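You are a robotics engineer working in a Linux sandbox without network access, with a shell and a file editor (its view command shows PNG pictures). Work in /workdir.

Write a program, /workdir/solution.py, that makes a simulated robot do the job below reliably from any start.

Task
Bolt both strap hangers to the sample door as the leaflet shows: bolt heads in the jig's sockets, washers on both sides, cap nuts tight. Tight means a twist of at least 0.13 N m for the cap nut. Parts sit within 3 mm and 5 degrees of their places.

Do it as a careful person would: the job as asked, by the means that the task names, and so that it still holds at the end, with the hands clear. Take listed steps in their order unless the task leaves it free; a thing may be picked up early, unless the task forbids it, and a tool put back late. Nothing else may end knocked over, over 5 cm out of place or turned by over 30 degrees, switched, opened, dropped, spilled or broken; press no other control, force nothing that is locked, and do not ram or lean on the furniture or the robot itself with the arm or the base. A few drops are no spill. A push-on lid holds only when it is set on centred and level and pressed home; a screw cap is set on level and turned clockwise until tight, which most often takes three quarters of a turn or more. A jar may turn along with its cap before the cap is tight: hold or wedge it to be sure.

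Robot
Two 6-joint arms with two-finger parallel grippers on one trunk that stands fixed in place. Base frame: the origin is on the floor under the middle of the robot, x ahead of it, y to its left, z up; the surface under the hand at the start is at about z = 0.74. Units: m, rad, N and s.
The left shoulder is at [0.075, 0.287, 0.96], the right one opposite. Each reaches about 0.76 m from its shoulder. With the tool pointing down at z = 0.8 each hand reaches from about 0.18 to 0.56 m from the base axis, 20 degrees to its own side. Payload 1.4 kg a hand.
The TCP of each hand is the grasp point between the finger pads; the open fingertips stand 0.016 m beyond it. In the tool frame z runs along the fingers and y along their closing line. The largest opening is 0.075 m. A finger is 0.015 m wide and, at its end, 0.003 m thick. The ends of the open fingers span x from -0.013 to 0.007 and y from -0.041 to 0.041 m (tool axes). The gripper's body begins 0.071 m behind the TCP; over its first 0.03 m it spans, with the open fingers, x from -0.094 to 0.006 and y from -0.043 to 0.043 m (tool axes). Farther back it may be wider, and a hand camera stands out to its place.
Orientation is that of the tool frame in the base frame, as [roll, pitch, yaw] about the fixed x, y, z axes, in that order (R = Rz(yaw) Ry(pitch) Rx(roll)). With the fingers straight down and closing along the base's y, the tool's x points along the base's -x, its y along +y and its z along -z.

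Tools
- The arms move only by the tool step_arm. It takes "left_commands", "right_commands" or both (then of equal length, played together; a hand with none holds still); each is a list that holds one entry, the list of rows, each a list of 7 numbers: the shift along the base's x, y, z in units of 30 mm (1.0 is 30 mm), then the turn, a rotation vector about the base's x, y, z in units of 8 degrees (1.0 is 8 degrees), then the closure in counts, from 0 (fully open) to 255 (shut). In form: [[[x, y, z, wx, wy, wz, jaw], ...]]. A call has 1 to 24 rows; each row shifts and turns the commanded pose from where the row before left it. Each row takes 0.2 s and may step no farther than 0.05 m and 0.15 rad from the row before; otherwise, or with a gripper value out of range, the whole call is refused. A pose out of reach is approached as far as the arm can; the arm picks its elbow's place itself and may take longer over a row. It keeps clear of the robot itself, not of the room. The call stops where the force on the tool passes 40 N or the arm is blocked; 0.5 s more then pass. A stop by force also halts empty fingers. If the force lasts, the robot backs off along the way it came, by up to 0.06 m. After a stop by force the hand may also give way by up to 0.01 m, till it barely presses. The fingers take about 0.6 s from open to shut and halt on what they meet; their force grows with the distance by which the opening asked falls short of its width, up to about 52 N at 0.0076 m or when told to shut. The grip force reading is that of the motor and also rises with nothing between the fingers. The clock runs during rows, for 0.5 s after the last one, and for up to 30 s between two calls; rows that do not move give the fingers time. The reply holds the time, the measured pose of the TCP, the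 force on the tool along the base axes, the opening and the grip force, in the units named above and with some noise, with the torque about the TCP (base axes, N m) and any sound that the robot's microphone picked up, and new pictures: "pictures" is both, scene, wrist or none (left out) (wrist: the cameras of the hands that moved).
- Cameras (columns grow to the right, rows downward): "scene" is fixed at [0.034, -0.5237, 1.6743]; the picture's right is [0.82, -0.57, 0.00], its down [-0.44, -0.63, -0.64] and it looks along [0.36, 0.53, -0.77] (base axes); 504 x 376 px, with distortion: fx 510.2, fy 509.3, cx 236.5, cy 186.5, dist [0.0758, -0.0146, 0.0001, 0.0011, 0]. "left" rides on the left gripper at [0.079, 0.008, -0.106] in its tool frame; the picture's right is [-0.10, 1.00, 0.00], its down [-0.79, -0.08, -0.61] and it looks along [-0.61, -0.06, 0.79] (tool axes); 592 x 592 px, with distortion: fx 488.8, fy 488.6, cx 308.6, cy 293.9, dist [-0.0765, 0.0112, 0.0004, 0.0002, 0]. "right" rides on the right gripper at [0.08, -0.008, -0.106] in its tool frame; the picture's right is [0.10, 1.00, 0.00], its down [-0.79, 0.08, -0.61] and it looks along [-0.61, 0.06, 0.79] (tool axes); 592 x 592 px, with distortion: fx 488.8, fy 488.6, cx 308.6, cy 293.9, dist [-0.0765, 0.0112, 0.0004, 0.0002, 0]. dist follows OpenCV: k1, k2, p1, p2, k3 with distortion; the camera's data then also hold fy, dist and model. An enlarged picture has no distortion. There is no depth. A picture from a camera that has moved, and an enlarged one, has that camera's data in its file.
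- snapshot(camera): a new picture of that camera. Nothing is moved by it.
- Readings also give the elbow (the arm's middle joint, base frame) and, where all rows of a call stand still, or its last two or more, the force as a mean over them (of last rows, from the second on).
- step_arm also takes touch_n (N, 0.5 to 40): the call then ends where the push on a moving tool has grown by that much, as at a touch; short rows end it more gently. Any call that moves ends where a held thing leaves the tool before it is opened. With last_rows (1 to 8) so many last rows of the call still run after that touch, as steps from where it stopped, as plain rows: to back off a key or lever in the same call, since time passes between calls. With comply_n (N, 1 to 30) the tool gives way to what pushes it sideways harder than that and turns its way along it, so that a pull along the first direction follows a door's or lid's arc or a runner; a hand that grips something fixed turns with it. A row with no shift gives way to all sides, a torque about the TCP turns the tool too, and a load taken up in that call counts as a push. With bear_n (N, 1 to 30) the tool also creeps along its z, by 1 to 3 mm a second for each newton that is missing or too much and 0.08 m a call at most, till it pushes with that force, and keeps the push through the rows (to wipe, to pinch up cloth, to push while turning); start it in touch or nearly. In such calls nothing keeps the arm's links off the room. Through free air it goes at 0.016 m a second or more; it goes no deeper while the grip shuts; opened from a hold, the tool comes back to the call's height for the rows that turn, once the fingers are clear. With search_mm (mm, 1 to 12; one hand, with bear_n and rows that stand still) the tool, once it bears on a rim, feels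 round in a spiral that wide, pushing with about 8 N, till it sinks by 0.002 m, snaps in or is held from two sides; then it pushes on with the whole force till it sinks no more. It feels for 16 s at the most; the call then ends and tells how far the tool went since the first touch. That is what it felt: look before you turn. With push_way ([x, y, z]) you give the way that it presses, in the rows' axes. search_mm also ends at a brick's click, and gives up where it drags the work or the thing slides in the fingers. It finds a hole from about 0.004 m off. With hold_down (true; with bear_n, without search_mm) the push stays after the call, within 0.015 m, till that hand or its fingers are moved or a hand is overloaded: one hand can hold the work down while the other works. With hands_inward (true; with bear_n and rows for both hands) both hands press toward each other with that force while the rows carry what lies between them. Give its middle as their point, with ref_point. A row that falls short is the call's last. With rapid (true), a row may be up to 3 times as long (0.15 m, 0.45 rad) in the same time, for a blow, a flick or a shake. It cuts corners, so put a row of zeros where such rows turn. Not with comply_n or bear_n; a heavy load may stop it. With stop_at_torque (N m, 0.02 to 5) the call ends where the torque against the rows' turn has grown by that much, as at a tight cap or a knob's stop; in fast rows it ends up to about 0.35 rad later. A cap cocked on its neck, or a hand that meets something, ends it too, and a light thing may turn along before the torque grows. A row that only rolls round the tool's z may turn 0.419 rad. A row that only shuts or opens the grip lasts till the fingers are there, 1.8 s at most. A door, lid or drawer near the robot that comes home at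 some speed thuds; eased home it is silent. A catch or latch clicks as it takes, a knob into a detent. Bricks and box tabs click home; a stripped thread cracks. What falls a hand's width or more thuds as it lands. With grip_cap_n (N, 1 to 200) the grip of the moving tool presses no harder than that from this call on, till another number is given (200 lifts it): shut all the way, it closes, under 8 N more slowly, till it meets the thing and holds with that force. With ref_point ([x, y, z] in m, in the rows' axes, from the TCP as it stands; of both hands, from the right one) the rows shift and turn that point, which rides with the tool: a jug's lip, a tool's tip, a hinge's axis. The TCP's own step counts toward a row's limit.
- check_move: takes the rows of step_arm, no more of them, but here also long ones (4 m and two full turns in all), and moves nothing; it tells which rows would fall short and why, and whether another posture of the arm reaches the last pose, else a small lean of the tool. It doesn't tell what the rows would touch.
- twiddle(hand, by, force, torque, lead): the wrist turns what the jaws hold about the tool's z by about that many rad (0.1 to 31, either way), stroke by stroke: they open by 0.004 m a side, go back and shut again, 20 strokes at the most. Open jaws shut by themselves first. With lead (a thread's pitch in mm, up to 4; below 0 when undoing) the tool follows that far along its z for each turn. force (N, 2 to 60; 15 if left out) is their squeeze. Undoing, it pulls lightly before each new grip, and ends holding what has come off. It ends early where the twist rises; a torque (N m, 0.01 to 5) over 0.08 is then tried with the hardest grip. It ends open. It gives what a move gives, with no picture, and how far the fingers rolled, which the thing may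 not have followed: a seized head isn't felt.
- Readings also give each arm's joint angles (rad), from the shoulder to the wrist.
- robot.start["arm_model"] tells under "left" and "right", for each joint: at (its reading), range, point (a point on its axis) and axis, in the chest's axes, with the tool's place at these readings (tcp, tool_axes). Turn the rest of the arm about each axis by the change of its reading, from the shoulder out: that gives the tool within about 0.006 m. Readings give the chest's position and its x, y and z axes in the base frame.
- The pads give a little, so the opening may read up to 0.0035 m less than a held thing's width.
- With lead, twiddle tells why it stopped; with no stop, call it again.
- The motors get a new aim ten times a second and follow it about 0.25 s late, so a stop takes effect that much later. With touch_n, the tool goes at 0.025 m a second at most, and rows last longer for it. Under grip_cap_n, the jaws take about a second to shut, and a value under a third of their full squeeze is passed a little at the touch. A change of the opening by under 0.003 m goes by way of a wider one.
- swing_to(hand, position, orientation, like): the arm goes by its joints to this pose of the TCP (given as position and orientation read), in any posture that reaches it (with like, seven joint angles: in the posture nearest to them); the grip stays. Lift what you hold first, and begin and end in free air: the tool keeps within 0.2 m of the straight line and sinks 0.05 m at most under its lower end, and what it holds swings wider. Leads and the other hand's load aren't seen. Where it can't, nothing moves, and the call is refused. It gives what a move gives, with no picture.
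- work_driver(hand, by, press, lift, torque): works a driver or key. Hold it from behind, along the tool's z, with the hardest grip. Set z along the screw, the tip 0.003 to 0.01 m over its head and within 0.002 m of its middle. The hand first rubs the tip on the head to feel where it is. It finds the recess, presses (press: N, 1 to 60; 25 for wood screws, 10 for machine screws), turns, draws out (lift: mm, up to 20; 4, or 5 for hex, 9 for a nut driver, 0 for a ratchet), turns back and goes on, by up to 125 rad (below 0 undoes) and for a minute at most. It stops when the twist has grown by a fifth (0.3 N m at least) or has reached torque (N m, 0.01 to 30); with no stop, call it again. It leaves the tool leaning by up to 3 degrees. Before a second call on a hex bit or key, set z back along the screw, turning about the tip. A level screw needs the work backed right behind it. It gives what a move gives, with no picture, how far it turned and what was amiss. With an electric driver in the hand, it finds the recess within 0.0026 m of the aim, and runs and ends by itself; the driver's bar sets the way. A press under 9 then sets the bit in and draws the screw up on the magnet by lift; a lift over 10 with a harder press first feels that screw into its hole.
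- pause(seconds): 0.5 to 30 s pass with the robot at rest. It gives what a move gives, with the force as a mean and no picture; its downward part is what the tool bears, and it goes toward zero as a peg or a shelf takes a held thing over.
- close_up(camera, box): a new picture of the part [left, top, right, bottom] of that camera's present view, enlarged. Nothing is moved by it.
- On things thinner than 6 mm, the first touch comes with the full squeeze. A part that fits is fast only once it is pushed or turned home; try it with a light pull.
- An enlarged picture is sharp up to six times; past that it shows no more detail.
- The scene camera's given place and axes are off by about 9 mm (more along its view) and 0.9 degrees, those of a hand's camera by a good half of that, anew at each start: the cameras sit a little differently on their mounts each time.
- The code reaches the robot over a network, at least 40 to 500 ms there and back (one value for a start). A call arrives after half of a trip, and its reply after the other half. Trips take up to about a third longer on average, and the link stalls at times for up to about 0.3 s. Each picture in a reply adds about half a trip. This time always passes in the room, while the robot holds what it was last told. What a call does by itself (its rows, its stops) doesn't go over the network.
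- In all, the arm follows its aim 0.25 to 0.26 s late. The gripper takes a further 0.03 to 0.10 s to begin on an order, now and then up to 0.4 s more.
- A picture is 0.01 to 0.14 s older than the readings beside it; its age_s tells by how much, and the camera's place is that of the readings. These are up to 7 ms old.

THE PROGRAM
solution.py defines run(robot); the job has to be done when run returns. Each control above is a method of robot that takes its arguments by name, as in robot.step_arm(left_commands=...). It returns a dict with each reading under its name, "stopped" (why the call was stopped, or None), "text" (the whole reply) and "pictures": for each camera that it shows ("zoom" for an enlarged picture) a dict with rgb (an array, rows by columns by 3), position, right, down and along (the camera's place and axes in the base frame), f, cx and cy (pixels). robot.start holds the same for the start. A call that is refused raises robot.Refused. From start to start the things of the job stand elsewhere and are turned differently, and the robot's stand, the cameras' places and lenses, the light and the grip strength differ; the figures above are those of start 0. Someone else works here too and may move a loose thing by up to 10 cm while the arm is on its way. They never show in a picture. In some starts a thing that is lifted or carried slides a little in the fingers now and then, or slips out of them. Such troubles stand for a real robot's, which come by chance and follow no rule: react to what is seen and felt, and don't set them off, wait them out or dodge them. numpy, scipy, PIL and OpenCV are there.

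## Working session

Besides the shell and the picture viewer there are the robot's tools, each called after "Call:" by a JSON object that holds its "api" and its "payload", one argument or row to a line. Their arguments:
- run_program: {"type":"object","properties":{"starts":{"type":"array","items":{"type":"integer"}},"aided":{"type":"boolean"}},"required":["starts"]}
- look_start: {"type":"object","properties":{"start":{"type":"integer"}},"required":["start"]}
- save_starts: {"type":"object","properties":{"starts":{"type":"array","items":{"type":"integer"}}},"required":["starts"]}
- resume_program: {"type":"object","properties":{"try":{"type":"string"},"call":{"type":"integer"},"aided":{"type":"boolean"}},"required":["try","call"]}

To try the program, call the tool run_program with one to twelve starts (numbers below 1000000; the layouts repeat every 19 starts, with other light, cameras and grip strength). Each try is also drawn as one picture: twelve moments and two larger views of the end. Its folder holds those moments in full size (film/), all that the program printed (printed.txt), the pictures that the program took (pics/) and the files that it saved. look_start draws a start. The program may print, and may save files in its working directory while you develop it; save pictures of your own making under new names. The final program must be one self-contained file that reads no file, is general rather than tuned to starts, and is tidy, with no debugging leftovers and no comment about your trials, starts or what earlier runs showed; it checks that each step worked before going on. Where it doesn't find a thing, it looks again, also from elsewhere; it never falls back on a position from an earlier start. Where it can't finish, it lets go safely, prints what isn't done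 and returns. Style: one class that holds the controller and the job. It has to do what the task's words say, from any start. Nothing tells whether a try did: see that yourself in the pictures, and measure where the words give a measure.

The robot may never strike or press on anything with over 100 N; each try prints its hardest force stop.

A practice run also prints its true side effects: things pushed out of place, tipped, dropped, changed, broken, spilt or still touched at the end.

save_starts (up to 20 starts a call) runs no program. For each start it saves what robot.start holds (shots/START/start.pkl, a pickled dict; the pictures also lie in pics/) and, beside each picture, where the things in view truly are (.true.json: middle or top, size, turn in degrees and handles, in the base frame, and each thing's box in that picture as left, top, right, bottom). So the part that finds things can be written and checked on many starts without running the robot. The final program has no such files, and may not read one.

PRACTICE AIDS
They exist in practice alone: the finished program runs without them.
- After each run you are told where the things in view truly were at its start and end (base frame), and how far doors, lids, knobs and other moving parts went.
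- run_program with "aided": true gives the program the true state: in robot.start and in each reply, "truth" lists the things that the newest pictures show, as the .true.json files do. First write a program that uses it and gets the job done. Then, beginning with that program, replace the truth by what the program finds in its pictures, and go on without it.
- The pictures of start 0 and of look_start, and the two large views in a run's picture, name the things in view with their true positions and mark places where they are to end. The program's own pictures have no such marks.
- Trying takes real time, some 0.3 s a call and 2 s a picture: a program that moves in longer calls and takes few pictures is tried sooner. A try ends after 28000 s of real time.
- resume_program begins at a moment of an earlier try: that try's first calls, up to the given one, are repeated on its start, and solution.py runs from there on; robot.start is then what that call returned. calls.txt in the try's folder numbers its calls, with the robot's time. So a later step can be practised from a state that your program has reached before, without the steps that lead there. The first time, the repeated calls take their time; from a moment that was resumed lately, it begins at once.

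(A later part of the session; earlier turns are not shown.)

```bash
cd /workdir && cat src/a_geo.py
```

```text
"""Bolts two strap hangers to the sample door in the order of the leaflet.

The arms are soft and their readings are off, so the program keeps one running estimate of the
arms' errors and of where each thing is, and corrects it by matching the things' edges in every
picture. Parts are lined up by short pulses of the wrist and lowered by the shoulder alone.
"""
from collections import Counter
from functools import partial
from itertools import product
from types import SimpleNamespace as Record

import cv2
import numpy as np
from scipy.spatial import ConvexHull
from scipy.spatial.transform import Rotation

MM = 0.001
MRAD = 0.001
DEG = np.pi / 180
UP = np.array([0.0, 0.0, 1.0])
ROBOT_PARTS = ("finger", "hand")


# ---------------------------------------------------------------- poses

def turn(vector):
    """Rotation matrix of a rotation vector."""
    return cv2.Rodrigues(np.array(vector, float))[0]


def turn_vector(matrix):
    return Rotation.from_matrix(matrix[:3, :3]).as_rotvec()


def pose(place=(0, 0, 0), rotation=(0, 0, 0)):
    """4x4 pose from a place and a rotation vector or matrix."""
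    out = np.eye(4)
    out[:3, :3] = rotation if np.ndim(rotation) == 2 else turn(rotation)
    out[:3, 3] = place
    return out


def flat(x=0.0, y=0.0, z=0.0, yaw=0.0):
    """A level pose."""
    return pose((x, y, z), (0, 0, yaw))


def inverse(T):
    return pose(-T[:3, :3].T @ T[:3, 3], T[:3, :3].T)


def apply(T, points):
    return np.asarray(points, float) @ T[:3, :3].T + T[:3, 3]


def shifted(T, by):
    return pose(T[:3, 3] + by, T[:3, :3])


def raised(T, by):
    return shifted(T, by * UP)


def difference(goal, T):
    """The shift and the turn, in the outer frame's axes, that bring T to the goal."""
    return np.r_[goal[:3, 3] - T[:3, 3], turn_vector(goal[:3, :3] @ T[:3, :3].T)]


def advanced(T, by):
    return pose(T[:3, 3] + by[:3], turn(by[3:]) @ T[:3, :3])


def yaw_of(T):
    return np.arctan2(T[1, 0] - T[0, 1], T[0, 0] + T[1, 1])


def tilt_of(T):
    return np.arccos(np.clip(T[2, 2], -1, 1))


def wrap(angle, period=2 * np.pi):
    return (angle + period / 2) % period - period / 2


def norm(vectors):
    return np.linalg.norm(vectors, axis=-1)


def twist_map(T):
    """Takes a small motion (shift, turn) in the frame T to the frame that T is given in."""
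    x, y, z = T[:3, 3]
    out = np.zeros((6, 6))
    out[:3, :3] = out[3:, 3:] = T[:3, :3]
    out[:3, 3:] = np.array([[0, -z, y], [z, 0, -x], [-y, x, 0]]) @ T[:3, :3]
    return out


def grid(middle, half, cell):
    """A level square of points around a middle."""
    steps = np.arange(-int(half / cell), int(half / cell) + 1) * cell
    return middle + np.stack(np.broadcast_arrays(steps[:, None], steps, 0.0), -1)


def ranked(found):
    """Tuples that begin with a score, the best first."""
    return sorted(found, key=lambda entry: -entry[0])


def apart(found, distance, count):
    """The best few of (score, pose) pairs whose places lie at least a distance from each other."""
    kept = []
    for score, T in ranked(found):
        if len(kept) < count and all(norm(T[:3, 3] - other[:3, 3]) > distance for _, other in kept):
            kept.append((score, T))
    return kept


def eased(rows):
    """Shares of a way, one for each row, that start and end softly."""
    return (1 - np.cos(np.linspace(0, np.pi, rows + 1)[1:])) / 2


def spread(across, up, tilt, yaw):
    """Six sizes for a pose, from millimetres and degrees."""
    return np.array([across * MM, across * MM, up * MM, tilt * DEG, tilt * DEG, yaw * DEG])


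# ---------------------------------------------------------------- shapes

def solid(corners, colour=None, holes=(), outlined=True):
    """A convex piece of a thing, given by its corners in millimetres, less its convex holes."""
    corners = np.asarray(corners, float) * MM
    hull = ConvexHull(corners)
    edges = []
    for i, others in enumerate(hull.neighbors):
        for k, j in enumerate(others):
            first, second = hull.equations[i, :3], hull.equations[j, :3]
            if j > i and first @ second < 0.9999:
                a, b = corners[np.delete(hull.simplices[i], k)]
                cuts = np.linspace(a, b, int(norm(b - a) / (8 * MM)) * outlined + 2)
                edges += [(p, q, first, second) for p, q in zip(cuts, cuts[1:])]
    edges = np.array(edges)
    middle = (corners.min(0) + corners.max(0)) / 2
    return Record(corners=corners, colour=colour, holes=holes, outlined=outlined, middle=middle,
                  radius=norm(corners - middle).max(), edges=edges,
                  planes=np.unique(hull.equations.round(7), axis=0),
                  sharp=(edges[:, 2] * edges[:, 3]).sum(1) < 0.75)


def box(xs, ys, zs, *args, **options):
    return solid([(x, y, z) for x in xs for y in ys for z in zs], *args, **options)


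def lathe(profile, *args, at=(0, 0), sides=28, **options):
    """An upright round piece from (radius, height) pairs."""
    angles = np.arange(sides) * 2 * np.pi / sides
    grow = 1 + (np.pi / sides) ** 2 / 3
    return solid([(at[0] + grow * r * np.cos(a), at[1] + grow * r * np.sin(a), z)
                  for r, z in profile for a in angles], *args, **options)


def hexagon(profile, *args, at=(0, 0), faces=(), **options):
    """An upright six-sided piece from (width across flats, height) pairs; two flats face along y."""
    corners = [(w / 3 ** 0.5, a, z) for w, z in profile for a in range(0, 360, 60)]
    corners += [(r, a, z) for r, z in faces for a in range(0, 360, 15)]
    return solid([(at[0] + r * np.cos(a * DEG), at[1] + r * np.sin(a * DEG), z) for r, a, z in corners],
                 *args, **options)


def visible_edges(piece, eye):
    """The two ends of each edge that shows from the eye unless something hides it."""
    facing = np.einsum("eij,ej->ei", piece.edges[:, 2:], eye - piece.edges[:, 0]) > 0
    shown = (facing[:, 0] != facing[:, 1]) | (facing[:, 0] & piece.sharp)
    return np.concatenate([piece.edges[shown, :2]] + [h.edges[h.sharp, :2] for h in piece.holes])


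def span(piece, eye, rays, grown=0.0):
    """Where each ray enters and leaves a convex piece, and through which planes."""
    slope = rays @ piece.planes[:, :3].T + 1e-12
    reach = (grown - piece.planes[:, :3] @ eye - piece.planes[:, 3]) / slope
    enter, leave = np.where(slope < 0, reach, -np.inf), np.where(slope > 0, reach, np.inf)
    return enter.max(1), leave.min(1), enter.argmax(1), leave.argmin(1)


def hit(piece, eye, rays):
    """Depth and surface normal where each ray meets a piece."""
    depth, leave, plane, _ = span(piece, eye, rays)
    normal = piece.planes[plane, :3]
    for hole in piece.holes:
        begin, end, _, wall = span(hole, eye, rays, 1e-5)
        inside = (begin <= depth) & (depth < end)
        depth = np.where(inside, end, depth)
        normal[inside] = -hole.planes[wall[inside], :3]
    return np.where((depth < leave) & (depth > 0), depth, np.inf), normal


def lowest(solids, T):
    return min(apply(T, piece.corners)[:, 2].min() for piece in solids)


def clearance(points, solids):
    """About how far the nearest of the points is from the solids; less than nothing inside them."""
    return min((points @ piece.planes[:, :3].T + piece.planes[:, 3]).max(1).min(initial=1) for piece in solids)


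def shaded(body, points):
    """Which points lie close under a body."""
    rays = apply(inverse(body.pose), points) - body.up
    spans = [span(piece, body.up, rays, MM)[:2] for piece in body.solids]
    return np.any([(enter < np.minimum(leave, 1)) & (leave > 1 - 20 * MM) for enter, leave in spans], 0)


def cast(scene, rays):
    """Depth, expected colour and body along each ray; a body has solids and a pose in the camera."""
    depth, owner = np.full(len(rays), np.inf), np.full(len(rays), -1)
    colour = np.full((len(rays), 3), 100.0)
    units = rays / norm(rays)[:, None]
    for index, body in enumerate(scene):
        eye = inverse(body.pose)[:3, 3]
        for piece in body.solids:
            middle = apply(body.pose, piece.middle)
            miss = middle @ middle - np.maximum(units @ middle, 0) ** 2
            near = np.flatnonzero(miss < piece.radius ** 2)
            if len(near):
                reach, normal = hit(piece, eye, rays[near] @ body.pose[:3, :3])
                front = reach < depth[near]
                near, light = near[front], 0.42 + 0.58 * np.maximum(normal[front] @ body.up, 0)
                depth[near], owner[near] = reach[front], index
                colour[near] = np.maximum(np.outer(light, piece.colour), 22)
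    for body in scene:
        if body.shady:
            colour[shaded(body, rays * np.minimum(depth, 1e3)[:, None])] = 24
    return depth, colour, owner


# ---------------------------------------------------------------- pictures

def read_picture(data):
    """A picture without distortion, with its pinhole model and the camera's pose as read."""
    focal = np.array([data["f"], data.get("fy", data["f"])], float)
    centre = np.array([data["cx"], data["cy"]], float) - 0.5
    rgb = np.ascontiguousarray(data["rgb"]).astype(np.float32)
    if data.get("dist") is not None:
        K = np.diag([*focal, 1.0])
        K[:2, 2] = centre
        maps = cv2.initUndistortRectifyMap(K, np.asarray(data["dist"], float), None, K,
                                           rgb.shape[1::-1], cv2.CV_32FC1)
        rgb = np.maximum(cv2.remap(rgb, *maps, cv2.INTER_CUBIC, borderMode=cv2.BORDER_REPLICATE), 0)
    u, _, v = np.linalg.svd(np.array([data["right"], data["down"], data["along"]], float).T)
    return Record(rgb=rgb, focal=focal, centre=centre, size=np.array(rgb.shape[1::-1]),
                  read=pose(data["position"], u @ v))


def project(picture, points):
    points = np.asarray(points, float)
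    return points[..., :2] / np.maximum(points[..., 2:], 1e-3) * picture.focal + picture.centre


def rays_through(picture, pixels):
    return np.c_[(pixels - picture.centre) / picture.focal, np.ones(len(pixels))]


def in_frame(picture, pixels, margin=4):
    return ((pixels > margin) & (pixels < picture.size - 1 - margin)).all(-1)


def sample(image, pixels):
    """The image's values at a 2D array of pixel positions."""
    return cv2.remap(image, np.asarray(pixels, np.float32), None, cv2.INTER_LINEAR,
                     borderMode=cv2.BORDER_REPLICATE)


def contrast(first, second):
    return 2 * (second - first) / (first + second + 12)


def warmth(colour):
    return np.log((colour[..., 0] + 12) / (colour[..., 2] + 12))


def subset(record, chosen):
    return Record(**{name: value[chosen] for name, value in vars(record).items()})


def edge_points(picture, piece, T, spacing=5.0, most=200):
    """Evenly spaced points on a piece's edges, in the camera's frame, and the edges' directions."""
    ends = apply(T, visible_edges(piece, inverse(T)[:3, 3]))
    pixels = project(picture, ends)
    shown = (ends[..., 2] > 0.03).all(1) & in_frame(picture, pixels).any(1)
    ends, run = ends[shown], pixels[shown, 1] - pixels[shown, 0]
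    length = norm(run) + 1e-9
    total = np.cumsum(length)
    step = max(spacing, length.sum() / most)
    marks = np.arange(step / 2, length.sum() - 1e-6, step)
    edge = np.searchsorted(total, marks)
    rest = ((total[edge] - marks) / length[edge])[:, None]
    return ends[edge, 0] * rest + ends[edge, 1] * (1 - rest), run[edge] / length[edge, None]


def outline(picture, scene):
    """Points on the edges that a picture should show, with the step in colour across each."""
    points, along, owner = [np.zeros((0, 3))], [np.zeros((0, 2))], [np.zeros(0, int)]
    for index, body in enumerate(scene):
        for piece in body.solids:
            if body.outlined and piece.outlined:
                found, way = edge_points(picture, piece, body.pose)
                points.append(found)
                along.append(way)
                owner.append(np.full(len(found), index))
    points, along, owner = map(np.concatenate, (points, along, owner))
    pixels, across = project(picture, points), along[:, ::-1] * (-1, 1)
    scale = picture.focal[0] * MM / points[:, 2]
    aside = across * np.maximum(1.8, 0.3 * scale)[:, None]
    depth, colour, met = cast(scene, rays_through(picture, np.r_[pixels, pixels - aside, pixels + aside]))
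    depth, colour, met = depth.reshape(3, -1), colour.reshape(3, -1, 3), met.reshape(3, -1)
    step = contrast(colour[1], colour[2])
    by_robot = np.array([body.kind in ROBOT_PARTS for body in scene] + [False])[met[1:]].any(0)
    murky = by_robot & (colour[1:].max((0, 2)) < 65)
    x, y = (points[:, :2] / points[:, 2:]).T
    near, zero = 1 / points[:, 2], np.zeros(len(points))
    motion = np.stack([np.stack([near, zero, -x * near, -x * y, 1 + x * x, -y], 1) * picture.focal[0],
                       np.stack([zero, near, -y * near, -1 - y * y, x * y, x], 1) * picture.focal[1]], 1)
    marks = Record(points=points, pixels=pixels, along=along, across=across, owner=owner, step=step,
                   warming=np.trunc(np.clip((warmth(colour[2]) - warmth(colour[1])) / 0.2, -1, 1)),
                   scale=scale, motion=motion)
    return subset(marks, (depth[0] > points[:, 2] - 0.4 * MM) & (norm(step) > 0.45) & ~murky
                  & in_frame(picture, pixels))


def edge_candidates(picture, marks, reach, count=4):
    """Offsets and strengths of the best matching edges on each mark's normal.

    Black parts may shine as brightly as the wood beside them, so the step in warmth counts too.
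    """
    offsets = np.arange(-reach - 3, reach + 4)
    line = marks.pixels[:, None] + marks.across[:, None] * offsets[:, None]
    profile = sum(sample(picture.rgb, line + marks.along[:, None] * k) for k in range(-2, 3)) / 5
    before = (profile[:, :-4] + 2 * profile[:, 1:-3]) / 3
    after = (2 * profile[:, 3:-1] + profile[:, 4:]) / 3
    by_step = np.einsum("nkc,nc->nk", contrast(before, after), marks.step / (0.6 * norm(marks.step)[:, None] ** 2))
    warming = (warmth(after[:, 2:]) - warmth(before[:, :-2])) * marks.warming[:, None]
    strength = np.maximum(by_step[:, 1:-1], 0) + np.clip(6 * (warming - 0.05), 0, 0.55)
    slope = norm(after - before)
    left, middle, right = slope[:, :-2], slope[:, 1:-1], slope[:, 2:]
    strength = np.where((middle >= left) & (middle > right) & (strength > 0.2), strength, 0)
    place = offsets[3:-3] + 0.5 * (right - left) / np.maximum(2 * middle - left - right, 1e-3)
    best = np.argsort(-strength, axis=1)[:, :count]
    return np.take_along_axis(place, best, 1), np.minimum(np.take_along_axis(strength, best, 1), 1)


def rough_match(picture, marks, covariance, slack):
    """The likely motion, of about slack pixels at most, that lays the marks best on edges."""
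    random = np.random.default_rng(0)
    marks = subset(marks, random.permutation(len(marks.pixels))[:140])
    effect = np.einsum("nai,naj->ij", marks.motion, marks.motion) / len(marks.pixels)
    covariance = np.linalg.solve(np.eye(6) + covariance @ effect / slack ** 2, covariance)
    modes = np.sqrt(np.abs(np.linalg.eigvals(covariance @ effect)))
    if modes.max() < 2.5:
        return np.zeros(6)
    expected = marks.step / norm(marks.step)[:, None] ** 2 + np.outer(marks.warming, (1.2, 0, -1.2))
    weights = [(marks.across[:, k, None] * expected).astype(np.float32) for k in (0, 1)]
    levels = [np.log(picture.rgb + 6)]
    while len(levels) < 3 and modes.max() > 2 ** (len(levels) + 1):
        levels.append(cv2.pyrDown(levels[-1]))

    def draw(matrix, count):
        return random.multivariate_normal(np.zeros(6), (matrix + matrix.T) / 2, count,
                                          method="eigh", check_valid="ignore")

    tries = draw(1.5 * covariance, int(min(4000, 60 * np.prod(1 + modes / 2 ** len(levels)))))
    for level in reversed(range(len(levels))):
        smooth = cv2.GaussianBlur(levels[level], (0, 0), 2)
        slopes = [cv2.Sobel(smooth, -1, 1 - k, k, scale=5 / 8) for k in (0, 1)]
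        local = np.linalg.solve(np.eye(6) + covariance @ effect / (1.2 * 2 ** level) ** 2, covariance) / 2
        for _ in range(3):
            moves = (tries @ marks.motion.reshape(-1, 6).T).reshape(len(tries), -1, 2)
            pixels = ((marks.pixels + moves) / 2 ** level).astype(np.float32)
            answer = sum(np.einsum("knc,nc->kn", sample(s, pixels), w) for s, w in zip(slopes, weights))
            best = tries[np.argsort(-np.clip(answer, -0.1, 0.5).mean(1))[:16]]
            tries = np.r_[best, best[random.integers(0, 16, 250)] + draw(local, 250)]
    return best[0]


def fine_match(marks, offsets, strengths, covariance, present, widths):
    """Fits the bodies' motions to the candidate edges, ever less willing to heed distant ones.

    Gives the pull on the motions, the information about them and each mark's weight.
    """
    rows = np.arange(len(offsets))
    effect = np.zeros((len(rows), len(present) // 6, 6))
    effect[rows, marks.owner] = np.einsum("na,nai->ni", marks.across, marks.motion)
    effect = effect.reshape(len(rows), -1)
    offsets, motion = offsets + (effect @ present)[:, None], present
    for width in widths:
        width = np.hypot(width, 0.08 * marks.scale)
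        fits = strengths ** 2 * np.exp(-0.5 * ((offsets - (effect @ motion)[:, None]) / width[:, None]) ** 2)
        weights = fits.max(1) / (fits.max(1) + 0.1)
        weighted = effect.T * weights / width ** 2
        information = weighted @ effect
        pull = np.linalg.solve(np.eye(len(present)) + information @ covariance,
                               weighted @ offsets[rows, fits.argmax(1)])
        motion = covariance @ pull
    return pull, information, weights


def match_limits(picture, points):
    """Covariance of the error that blur, light and an inexact model leave in a body's match."""
    middle = points.mean(0)
    distance, size = norm(middle), np.sqrt(points.var(0).sum()) + MM
    blur = 0.25 * distance / picture.focal[0] + 0.03 * MM
    facing = twist_map(pose(middle, np.cross(UP, middle) / distance))
    vague = blur / size * (0.5 + 20 * MM / size)
    spreads = np.r_[[2 * blur + 0.002 * size] * 2, distance * (vague + 0.001), [2 * vague + 0.001] * 3]
    return facing * spreads ** 2 @ facing.T


def relief(rgb, valid, width):
    """Brightness and warmth of colour, each less its local mean."""
    logs = np.log(rgb + 6)
    mask = valid.astype(np.float32)[..., None]
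    features = np.dstack([logs.mean(2), 1.5 * (logs[..., 0] - logs[..., 2])]).astype(np.float32) * mask
    weight = cv2.GaussianBlur(mask, (0, 0), width)[..., None] + 1e-6
    return (features - cv2.GaussianBlur(features, (0, 0), width) / weight) * mask


def likeness(image, valid, pattern):
    """How well the pattern fits when it is centred on each pixel of the image."""
    def slide(values, kernel):
        return cv2.filter2D(values.astype(np.float32), -1, kernel, borderType=cv2.BORDER_CONSTANT)

    energy = (pattern ** 2).sum(2)
    area = cv2.dilate((energy > 0.01).astype(np.float32), np.ones((5, 5)))
    overlap = sum(slide(image[..., k], pattern[..., k]) for k in (0, 1))
    shown = np.maximum(slide(valid, energy), 0.6 * energy.sum())
    return overlap / np.sqrt(shown * (np.abs(slide((image ** 2).sum(2), area)) + 0.1 * energy.sum()))
```

```bash
cd /workdir && cat src/b_model.py
```

```text
# ---------------------------------------------------------------- the things, in millimetres

BLACK, BRASS, GREY = (26, 24, 26), (135, 98, 20), (112, 112, 116)
WOOD, DARK_WOOD, BENCH = (180, 146, 105), (58, 47, 42), (135, 115, 90)
GRIPPER, SHADE, STRAP = (45, 40, 36), (28, 26, 24), (48, 47, 50)
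TABLE_Z = 0.74
SOCKETS = [(30, -100), (-30, -100), (30, 100), (-30, 100)]
COLUMNS = (72, 24, -24, -72)
PEGS = [(x, y) for x in (25, -30) for y in COLUMNS]
ON_BOARD = ([("bolt", (85, y, 8)) for y in COLUMNS] + [("washer", (x, y, 21)) for x, y in PEGS]
            + [("nut", (-85, y, 12)) for y in COLUMNS])
HANDLE_POSTS = [(-68, 0), (68, 0)]
AXLE = (110.3, 0)
DOME = [(8.1, 12.3)] + [(8.1 * np.cos(a), 12.6 + 7.7 * np.sin(a)) for a in np.arange(0, 90, 16) * DEG]

SHAPES = {
    "table": [box((-2000, 2000), (-2000, 2000), (-50, 0), BENCH, outlined=False)],
    "jig": [box((-144.8, 134.8), (-134.8, 134.8), (0, 10.9), GREY),
            box((-134.9, -115.3), (-119.9, 119.9), (12, 16), WOOD),
            *[box((92.5, 127.9), (y - 17.8, y + 17.8), (12, 22), WOOD) for y in (-100, 100)],
            *[lathe([(12.4, 12), (12.4, 22.9)], BRASS, at=at,
                    holes=[hexagon([(15.1, 21.85), (17.2, 22.9)], at=at),
                           hexagon([(15.1, 17.9), (15.1, 21.85)], at=at)]) for at in SOCKETS]],
    "board": [box((-110, 110), (-95, 95), (0, 12), WOOD,
                  holes=[lathe([(9, 8), (9, 12)], at=(85, y)) for y in COLUMNS]),
              *[lathe([(13.5, 12), (8, 21)], SHADE, at=at, sides=12, outlined=False) for at in PEGS],
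              *[lathe([(3.5, 21), (3.5, 24)], WOOD, at=at, sides=12, outlined=False) for at in PEGS]],
    "bolt": [hexagon([(14.3, 0.9), (14.3, 4.9)], BLACK, faces=[(7.14, 0), (7.14, 5.8)]),
             lathe([(4.62, 5.8), (4.45, 42.5), (2.45, 43.55), (0.3, 44)], BLACK)],
    **{name: [lathe([(12.44, 0), (12.44, 2.5)], colour, holes=[lathe([(5.26, 0), (5.26, 2.5)])])]
       for name, colour in (("washer", BLACK), ("washer on a strap", STRAP))},
    "nut": [hexagon([(17.47, 0.95), (17.47, 11.2)], BLACK, faces=[(8.7, 0), (8.7, 12.3)]),
            lathe(DOME, BLACK, sides=20)],
    "door": [box((-100, 100), (-130, 130), (0, 27.5), DARK_WOOD,
                 holes=[box((-50, 50), (-70, 70), (17.5, 27.5)),
                        *[lathe([(5.66, 0), (5.66, 27.5)], at=(x + 45, y)) for x, y in SOCKETS]]),
             box((-79.5, 79.5), (-6.1, 6.1), (47.8, 59.5), (40, 40, 40)),
             *[lathe([(5.8, 27.5), (5.8, 47.8)], BLACK, at=at) for at in HANDLE_POSTS]],
    "hanger": [box((-50, 126), (-16.1, 16.1), (0, 4.35), STRAP,
                   holes=[lathe([(5.55, 0), (5.55, 4.35)], at=(x, 0)) for x in (-30, 30)]),
               lathe([(27.9, -22), (27.9, -18.5)], BLACK, at=AXLE, sides=40),
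               lathe([(21, -18.5), (21, -8.5)], BLACK, at=AXLE, outlined=False),
               lathe([(27.9, -8.5), (27.9, -5.5)], STRAP, at=AXLE, sides=40),
               hexagon([(13.4, 4.35), (13.4, 10.6)], STRAP, at=AXLE)],
    "shadow": [box((-50, 126), (-17, 17), (0, 0.1), SHADE, outlined=False)],
}
FACE_HEIGHTS = {"jig": 12, "board": 20, "door": 27.5, "hanger": 22, "bolt": 4, "washer": 2, "nut": 10}
# The heights of the faces on which something may come to lie.
SHELVES = {"table": (0,), "jig": (12,), "board": (12, 21), "door": (17.5, 27.5)}
# The heavy things' weights and centres.
LOADS = {"door": (5.5, np.array([0, 0, 18]) * MM), "hanger": (5.2, np.array([82, 0, -7]) * MM)}
SMALL_PARTS, SIX_SIDED = ("bolt", "washer", "nut"), ("bolt", "nut")
CENTRES = {"bolt": 18 * MM, "washer": 1.25 * MM, "nut": 9.5 * MM}
NO_LOAD = (0.0, np.zeros(3))
# A hanger stands level on its wheel, or tips over onto its end.
ON_WHEEL = flat(z=22 * MM)
ON_END = pose((-50 * MM, 0, 0), (0, -9.4 * DEG, 0)) @ flat(50 * MM)


def tipped(kind, degrees):
    """A small part tipped over so far, resting with its centre above the origin."""
    T = pose(rotation=(0, degrees * DEG, 0)) @ flat(z=-CENTRES[kind], yaw=30 * DEG)
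    return raised(T, -lowest(SHAPES[kind], T))


def is_askew(thing, T):
    return thing.kind in SMALL_PARTS and tilt_of(T) > 12 * DEG


def share_to_show(part, T):
    """How much of a small part's outline has to show for a find; its shadow is allowed for where it lies askew."""
    return 0.7 if is_askew(part, T) else 0.5


# The ways in which things rest, each with the turns, in degrees, at which it is searched for.
NEAR_TURNS, SIXTH_TURN, FULL_TURN = range(-48, 49, 4), range(0, 60, 15), range(0, 360, 15)
RESTS = {**{kind: [(flat(), NEAR_TURNS)] for kind in ("jig", "board", "door")},
         "hanger": [(ON_WHEEL, NEAR_TURNS), (ON_END, NEAR_TURNS)],
         "washer": [(flat(), [0])],
         "bolt": [(flat(), SIXTH_TURN), (tipped("bolt", 94), FULL_TURN)],
         "nut": [(flat(), SIXTH_TURN), (tipped("nut", 90), FULL_TURN)]}
# A small part may also lean on something.
LEANS = {kind: [(tipped(kind, degrees), FULL_TURN) for degrees in tilts]
         for kind, tilts in (("bolt", (18, 55, 68, 81, 105, 116, 130)), ("washer", (18, 36, 54)), ("nut", (25, 60, 120)))}


def bodies(view, placed, outlined=0):
    """Things at poses as a camera has them, the first ones outlined, and the hangers' shadows."""
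    def body(solids, T, kind, outlined=False, shady=False):
        return Record(solids=solids, pose=view @ T, up=T[2, :3], kind=kind, outlined=outlined, shady=shady)

    def shape(thing, T):
        on_strap = thing.kind == "washer" and not thing.holder and T[2, 3] > TABLE_Z + DOOR_TOP
        return SHAPES["washer on a strap"] if on_strap else thing.solids

    return ([body(shape(thing, T), T, thing.kind, index < outlined, is_askew(thing, T))
             for index, (thing, T) in enumerate(placed)]
            + [body(SHAPES["shadow"], flat(*T[:2, 3], TABLE_Z, yaw_of(T)), "shadow")
               for thing, T in placed if thing.kind == "hanger"])


# ---------------------------------------------------------------- the arms

def finger(side):
    """A finger in the tool's frame with its pad at y = 0, from (z, farthest x, thickness) cuts."""
    cuts = [(16, -5.5, 2.7), (-12, -26.4, 7.7), (-35, -48, 21), (-58, -94, 32)]
    return [solid([(x, y, z) for z, far, thick in pair for x in (7, far) for y in (0, side * thick)],
                  GRIPPER, outlined=pair[0] == cuts[0]) for pair in zip(cuts, cuts[1:])]


HAND = [box((-94, 9), (-70, 70), (-100, -60), GRIPPER, outlined=False),
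        box((-90, -10), (-36, 36), (-200, -100), GRIPPER, outlined=False)]
CAMERA_HOUSING = box((9, 105), (-32, 32), (-135, -92))
WIDE_OPEN = 75 * MM
# The corner of the pads that is lowest when the hand leans out.
FINGERTIP = np.array([7, 0, 16]) * MM
# The units of a row of step_arm, and the grain to which the robot rounds a row.
ROW_UNITS, ROW_GRAIN = np.repeat([30 * MM, 8 * DEG], 3), np.repeat([0.1 * MM, 0.01 * DEG], 3)
# The tool with its fingertips at the origin, pointing along -y and closing along z.
SIDEWAYS = pose((0, 16 * MM, 0), np.array([[-1, 0, 0], [0, 0, -1], [0, -1, 0.0]]))
TOOL_DOWN = np.diag([-1.0, 1.0, -1.0])

AXES = np.eye(3)[[2, 1, 1, 1, 0, 2]]
LINKS = np.array([(20, 0, 0), (0, 0, 264), (-60, 0, 245), (0, 0, 74), (0, 0, 0), (44, 0, 166.3)]) * MM
LINK_WEIGHTS = np.array([0, 13.7, 9.8, 4.4, 3.4, 6.4])
LINK_CENTRES = np.array([(0, 0, 0), (0, 0, 130), (-50, 0, 120), (0, 0, 60), (0, 0, 10), (10, 0, 70)]) * MM
LOWEST = np.array([-2.4, -1.45, 0.40, -1.50, -1.50, -2.02])
HIGHEST = np.array([2.4, 2.0, 2.95, 1.50, 1.50, 2.02])
STIFFNESS = np.array([80.0, 80.0, 80.0, 10.0, 10.0, 10.0])

# How far a joint's aim has to lead it before it moves: alone, and for each N m that it carries.
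LEAD = np.array([8.5, 6.2, 7.2, 10, 11.5, 11.5]) * MRAD
LEAD_PER_LOAD = np.array([0, 1.8, 1.55, 12, 12, 12]) * MRAD
DROOP_PER_LOAD = np.array([0, 0.3, 0.7, 1, 3, 3]) * MRAD
# A pulse of one row moves a joint by PULSE_GAIN times what it has beyond its lead and PULSE_START.
PULSE_START = np.array([7, 14, 8, 3.5, 6, 4]) * MRAD
PULSE_GAIN = np.array([0.44, 0.7, 0.75, 0.5, 0.42, 0.4])
PULSE_SCATTER = np.array([1.5, 2.2, 3.5, 1.0, 0.8, 1.0]) * MRAD
BACKLASH = np.array([2.3, 0, 0, 0, 1.1, 1.0]) * MRAD

# The errors of an arm's readings that are estimated, with their first values and spreads.
OFFSET, PLAY, SAG, BASE, WRIST, DRIFT = (slice(6 * k, 6 * k + 6) for k in range(6))
USUAL_SAG = np.array([0, 1, 0.5, 9, 12, 0]) * MRAD
ERROR_SPREADS = np.r_[np.array([12, 12, 15, 45, 45, 45]) * MRAD,
                      np.array([1.6, 0.4, 0.4, 0.7, 1.2, 1.2]) * MRAD,
                      np.array([0.01, 0.6, 1, 4, 8, 3]) * MRAD,
                      spread(5, 4, 0.6, 0.2), spread(1.5, 1.5, 0.2, 0.1), spread(0.3, 0.3, 0.12, 0.12)]


def chain(base, joints):
    """The tool's pose and each joint's frame."""
    frames, T = [], base
    for axis, angle, link in zip(AXES, joints, LINKS):
        T = T @ pose(rotation=axis * angle)
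        frames.append(T)
        T = shifted(T, T[:3, :3] @ link)
    return T, np.array(frames)


def jacobian(frames, point):
    """Shift of a point that rides on the tool, and the tool's turn, for a turn of each joint."""
    axes = np.einsum("jab,jb->ja", frames[:, :3, :3], AXES)
    return np.c_[np.cross(axes, point - frames[:, :3, 3]), axes].T


def gravity_torques(base, joints, load):
    """What the arm's own weight and a load in its hand put on each joint."""
    tool, frames = chain(base, joints)
    centres = np.einsum("jab,jb->ja", frames[:, :3, :3], LINK_CENTRES) + frames[:, :3, 3]
    weights = np.cumsum(LINK_WEIGHTS[::-1])[::-1]
    middles = np.cumsum((centres * LINK_WEIGHTS[:, None])[::-1], 0)[::-1] / weights[:, None]
    return -jacobian(frames, middles)[2] * weights - jacobian(frames, apply(tool, load[1]))[2] * load[0]


def joint_step(tool, frames, goal):
    """The turn of the joints that brings the tool nearer to a goal."""
    weights = np.array([1, 1, 1, 0.25, 0.25, 0.25])
    effect = jacobian(frames, tool[:3, 3]) * weights[:, None]
    step = np.linalg.solve(effect.T @ effect + 1e-5 * np.eye(6), effect.T @ (weights * difference(goal, tool)))
    return step / max(1, np.abs(step).max() / 0.3)


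def refined(base, joints, read, turn_noise):
    """Joint angles, which read coarsely, improved by a reading of the tool's pose."""
    tool, frames = chain(base, joints)
    weights = 0.7 * MRAD / np.repeat([0.25 * MM, turn_noise], 3)
    effect = jacobian(frames, tool[:3, 3]) * weights[:, None]
    return joints + np.linalg.solve(effect.T @ effect + np.eye(6), effect.T @ (weights * difference(read, tool)))


def cheapest_turns(effect, miss):
    """The turns of as few joints as pay, each turn being uncertain, that take out a miss."""
    best, least = np.zeros(6), np.inf
    for choice in range(1, 64):
        used = np.flatnonzero(choice >> np.arange(6) & 1)
        part = effect[:, used]
        power = (part ** 2).sum(0)
        turns = np.linalg.solve(part.T @ part + np.diag(0.02 * power), part.T @ miss)
        cost = ((miss - part @ turns) ** 2).sum() + power @ (PULSE_SCATTER[used] ** 2 + 0.02 * turns ** 2)
        if cost < least:
            best, least = np.zeros(6), cost
            best[used] = turns
    return best


def ramp(sizes):
    """By how much the aims lead, row by row and beyond friction, to start joints off and turn them so far."""
    kick = PULSE_START + 4 * MRAD
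    return [np.maximum(0.3 * sizes, kick), np.clip(kick, 0.7 * sizes, sizes), sizes, sizes]


def heading_of(tool):
    """The way in which a hand leans out, or would."""
    return np.arctan2(-tool[0, 1], tool[1, 1])


def lean_of(tool):
    return np.arctan2(-tool[2, 0], -tool[2, 2])


def grip_pose(point, yaw, lean):
    """The tool, leaning out along yaw, with the lowest corner of its pads just short of a point."""
    rotation = turn((0, 0, yaw)) @ turn((0, -lean, 0)) @ TOOL_DOWN
    corner = np.asarray(point) - 2 * MM * np.array([np.cos(yaw), np.sin(yaw), 0])
    return pose(corner - rotation @ FINGERTIP, rotation)


# ---------------------------------------------------------------- the plan

TRAVEL_Z, VIEW_Z = 0.87, 0.97
# Low over the bench, a hand's camera has to stay ahead of the trunk; it trails the fingertips by so much or more.
CLEAR_OF_TRUNK, CAMERA_TRAIL = 0.207, 0.105
# Free places on the bench, in the jig's frame, where a part can wait.
LAY_BY = flat(-0.218, -0.025)
LARGE_LAY_BYS = {"door": flat(-0.10, 0.29), "hanger": flat(-0.273, -0.065, 0, 55 * DEG) @ ON_WHEEL}
# Where to look for a thing, from where it is thought to be.
ASIDES = np.array([(0, 0), (0, -0.08), (0, 0.08), (-0.08, 0), (0.08, 0)])
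# The thread's pitch, and how far a nut runs down it freely.
PITCH, FREE_RUN = 1.59 * MM, 8.83 * MM
# The twist, in N m, to which nuts are tightened: the reading holds up to 0.17 of the joints' friction.
TIGHT = 0.42
# For each kind of thing: its width in the jaws, and the height of the pads' lowest corner on it.
GRIP_WIDTHS = {"bolt": 8.9 * MM, "washer": 24.9 * MM, "nut": 17.5 * MM, "door": 12.2 * MM, "hanger": 32.2 * MM}
GRIP_POINTS = {"bolt": (0, 0, 27), "washer": (0, 0, -2.5), "nut": (0, 0, 3), "door": (0, 0, 42), "hanger": (61, 0, -3.5)}
# By how much the jaws are wider than a thing when they come down around it: as a rule, and where room is short.
JAW_MARGIN, SMALL_MARGIN = 16 * MM, 10 * MM
# Heights in the jig.
SOCKET_FLOOR, SOCKET_RIM, HEAD_TOP, BOLT_TIP = 17.9 * MM, 22.9 * MM, 23.6 * MM, 61.9 * MM
DOOR_SEAT, DOOR_TOP, STRAP_TOP, WASHER_TOP = 16.2 * MM, 44.2 * MM, 48.6 * MM, 51.1 * MM


def on_bolts(height):
    return [flat(x * MM, y * MM, height) for x, y in SOCKETS]


# The leaflet's steps: what is fitted, and its places in the jig.
STEPS = [("bolt", on_bolts(SOCKET_FLOOR)), ("washer", on_bolts(HEAD_TOP)), ("door", [flat(-45 * MM, 0, DOOR_SEAT)]),
         ("hanger", [flat(0, y * MM, DOOR_TOP) for y in (-100, 100)]),
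         ("washer", on_bolts(STRAP_TOP)), ("nut", on_bolts(WASHER_TOP))]
```

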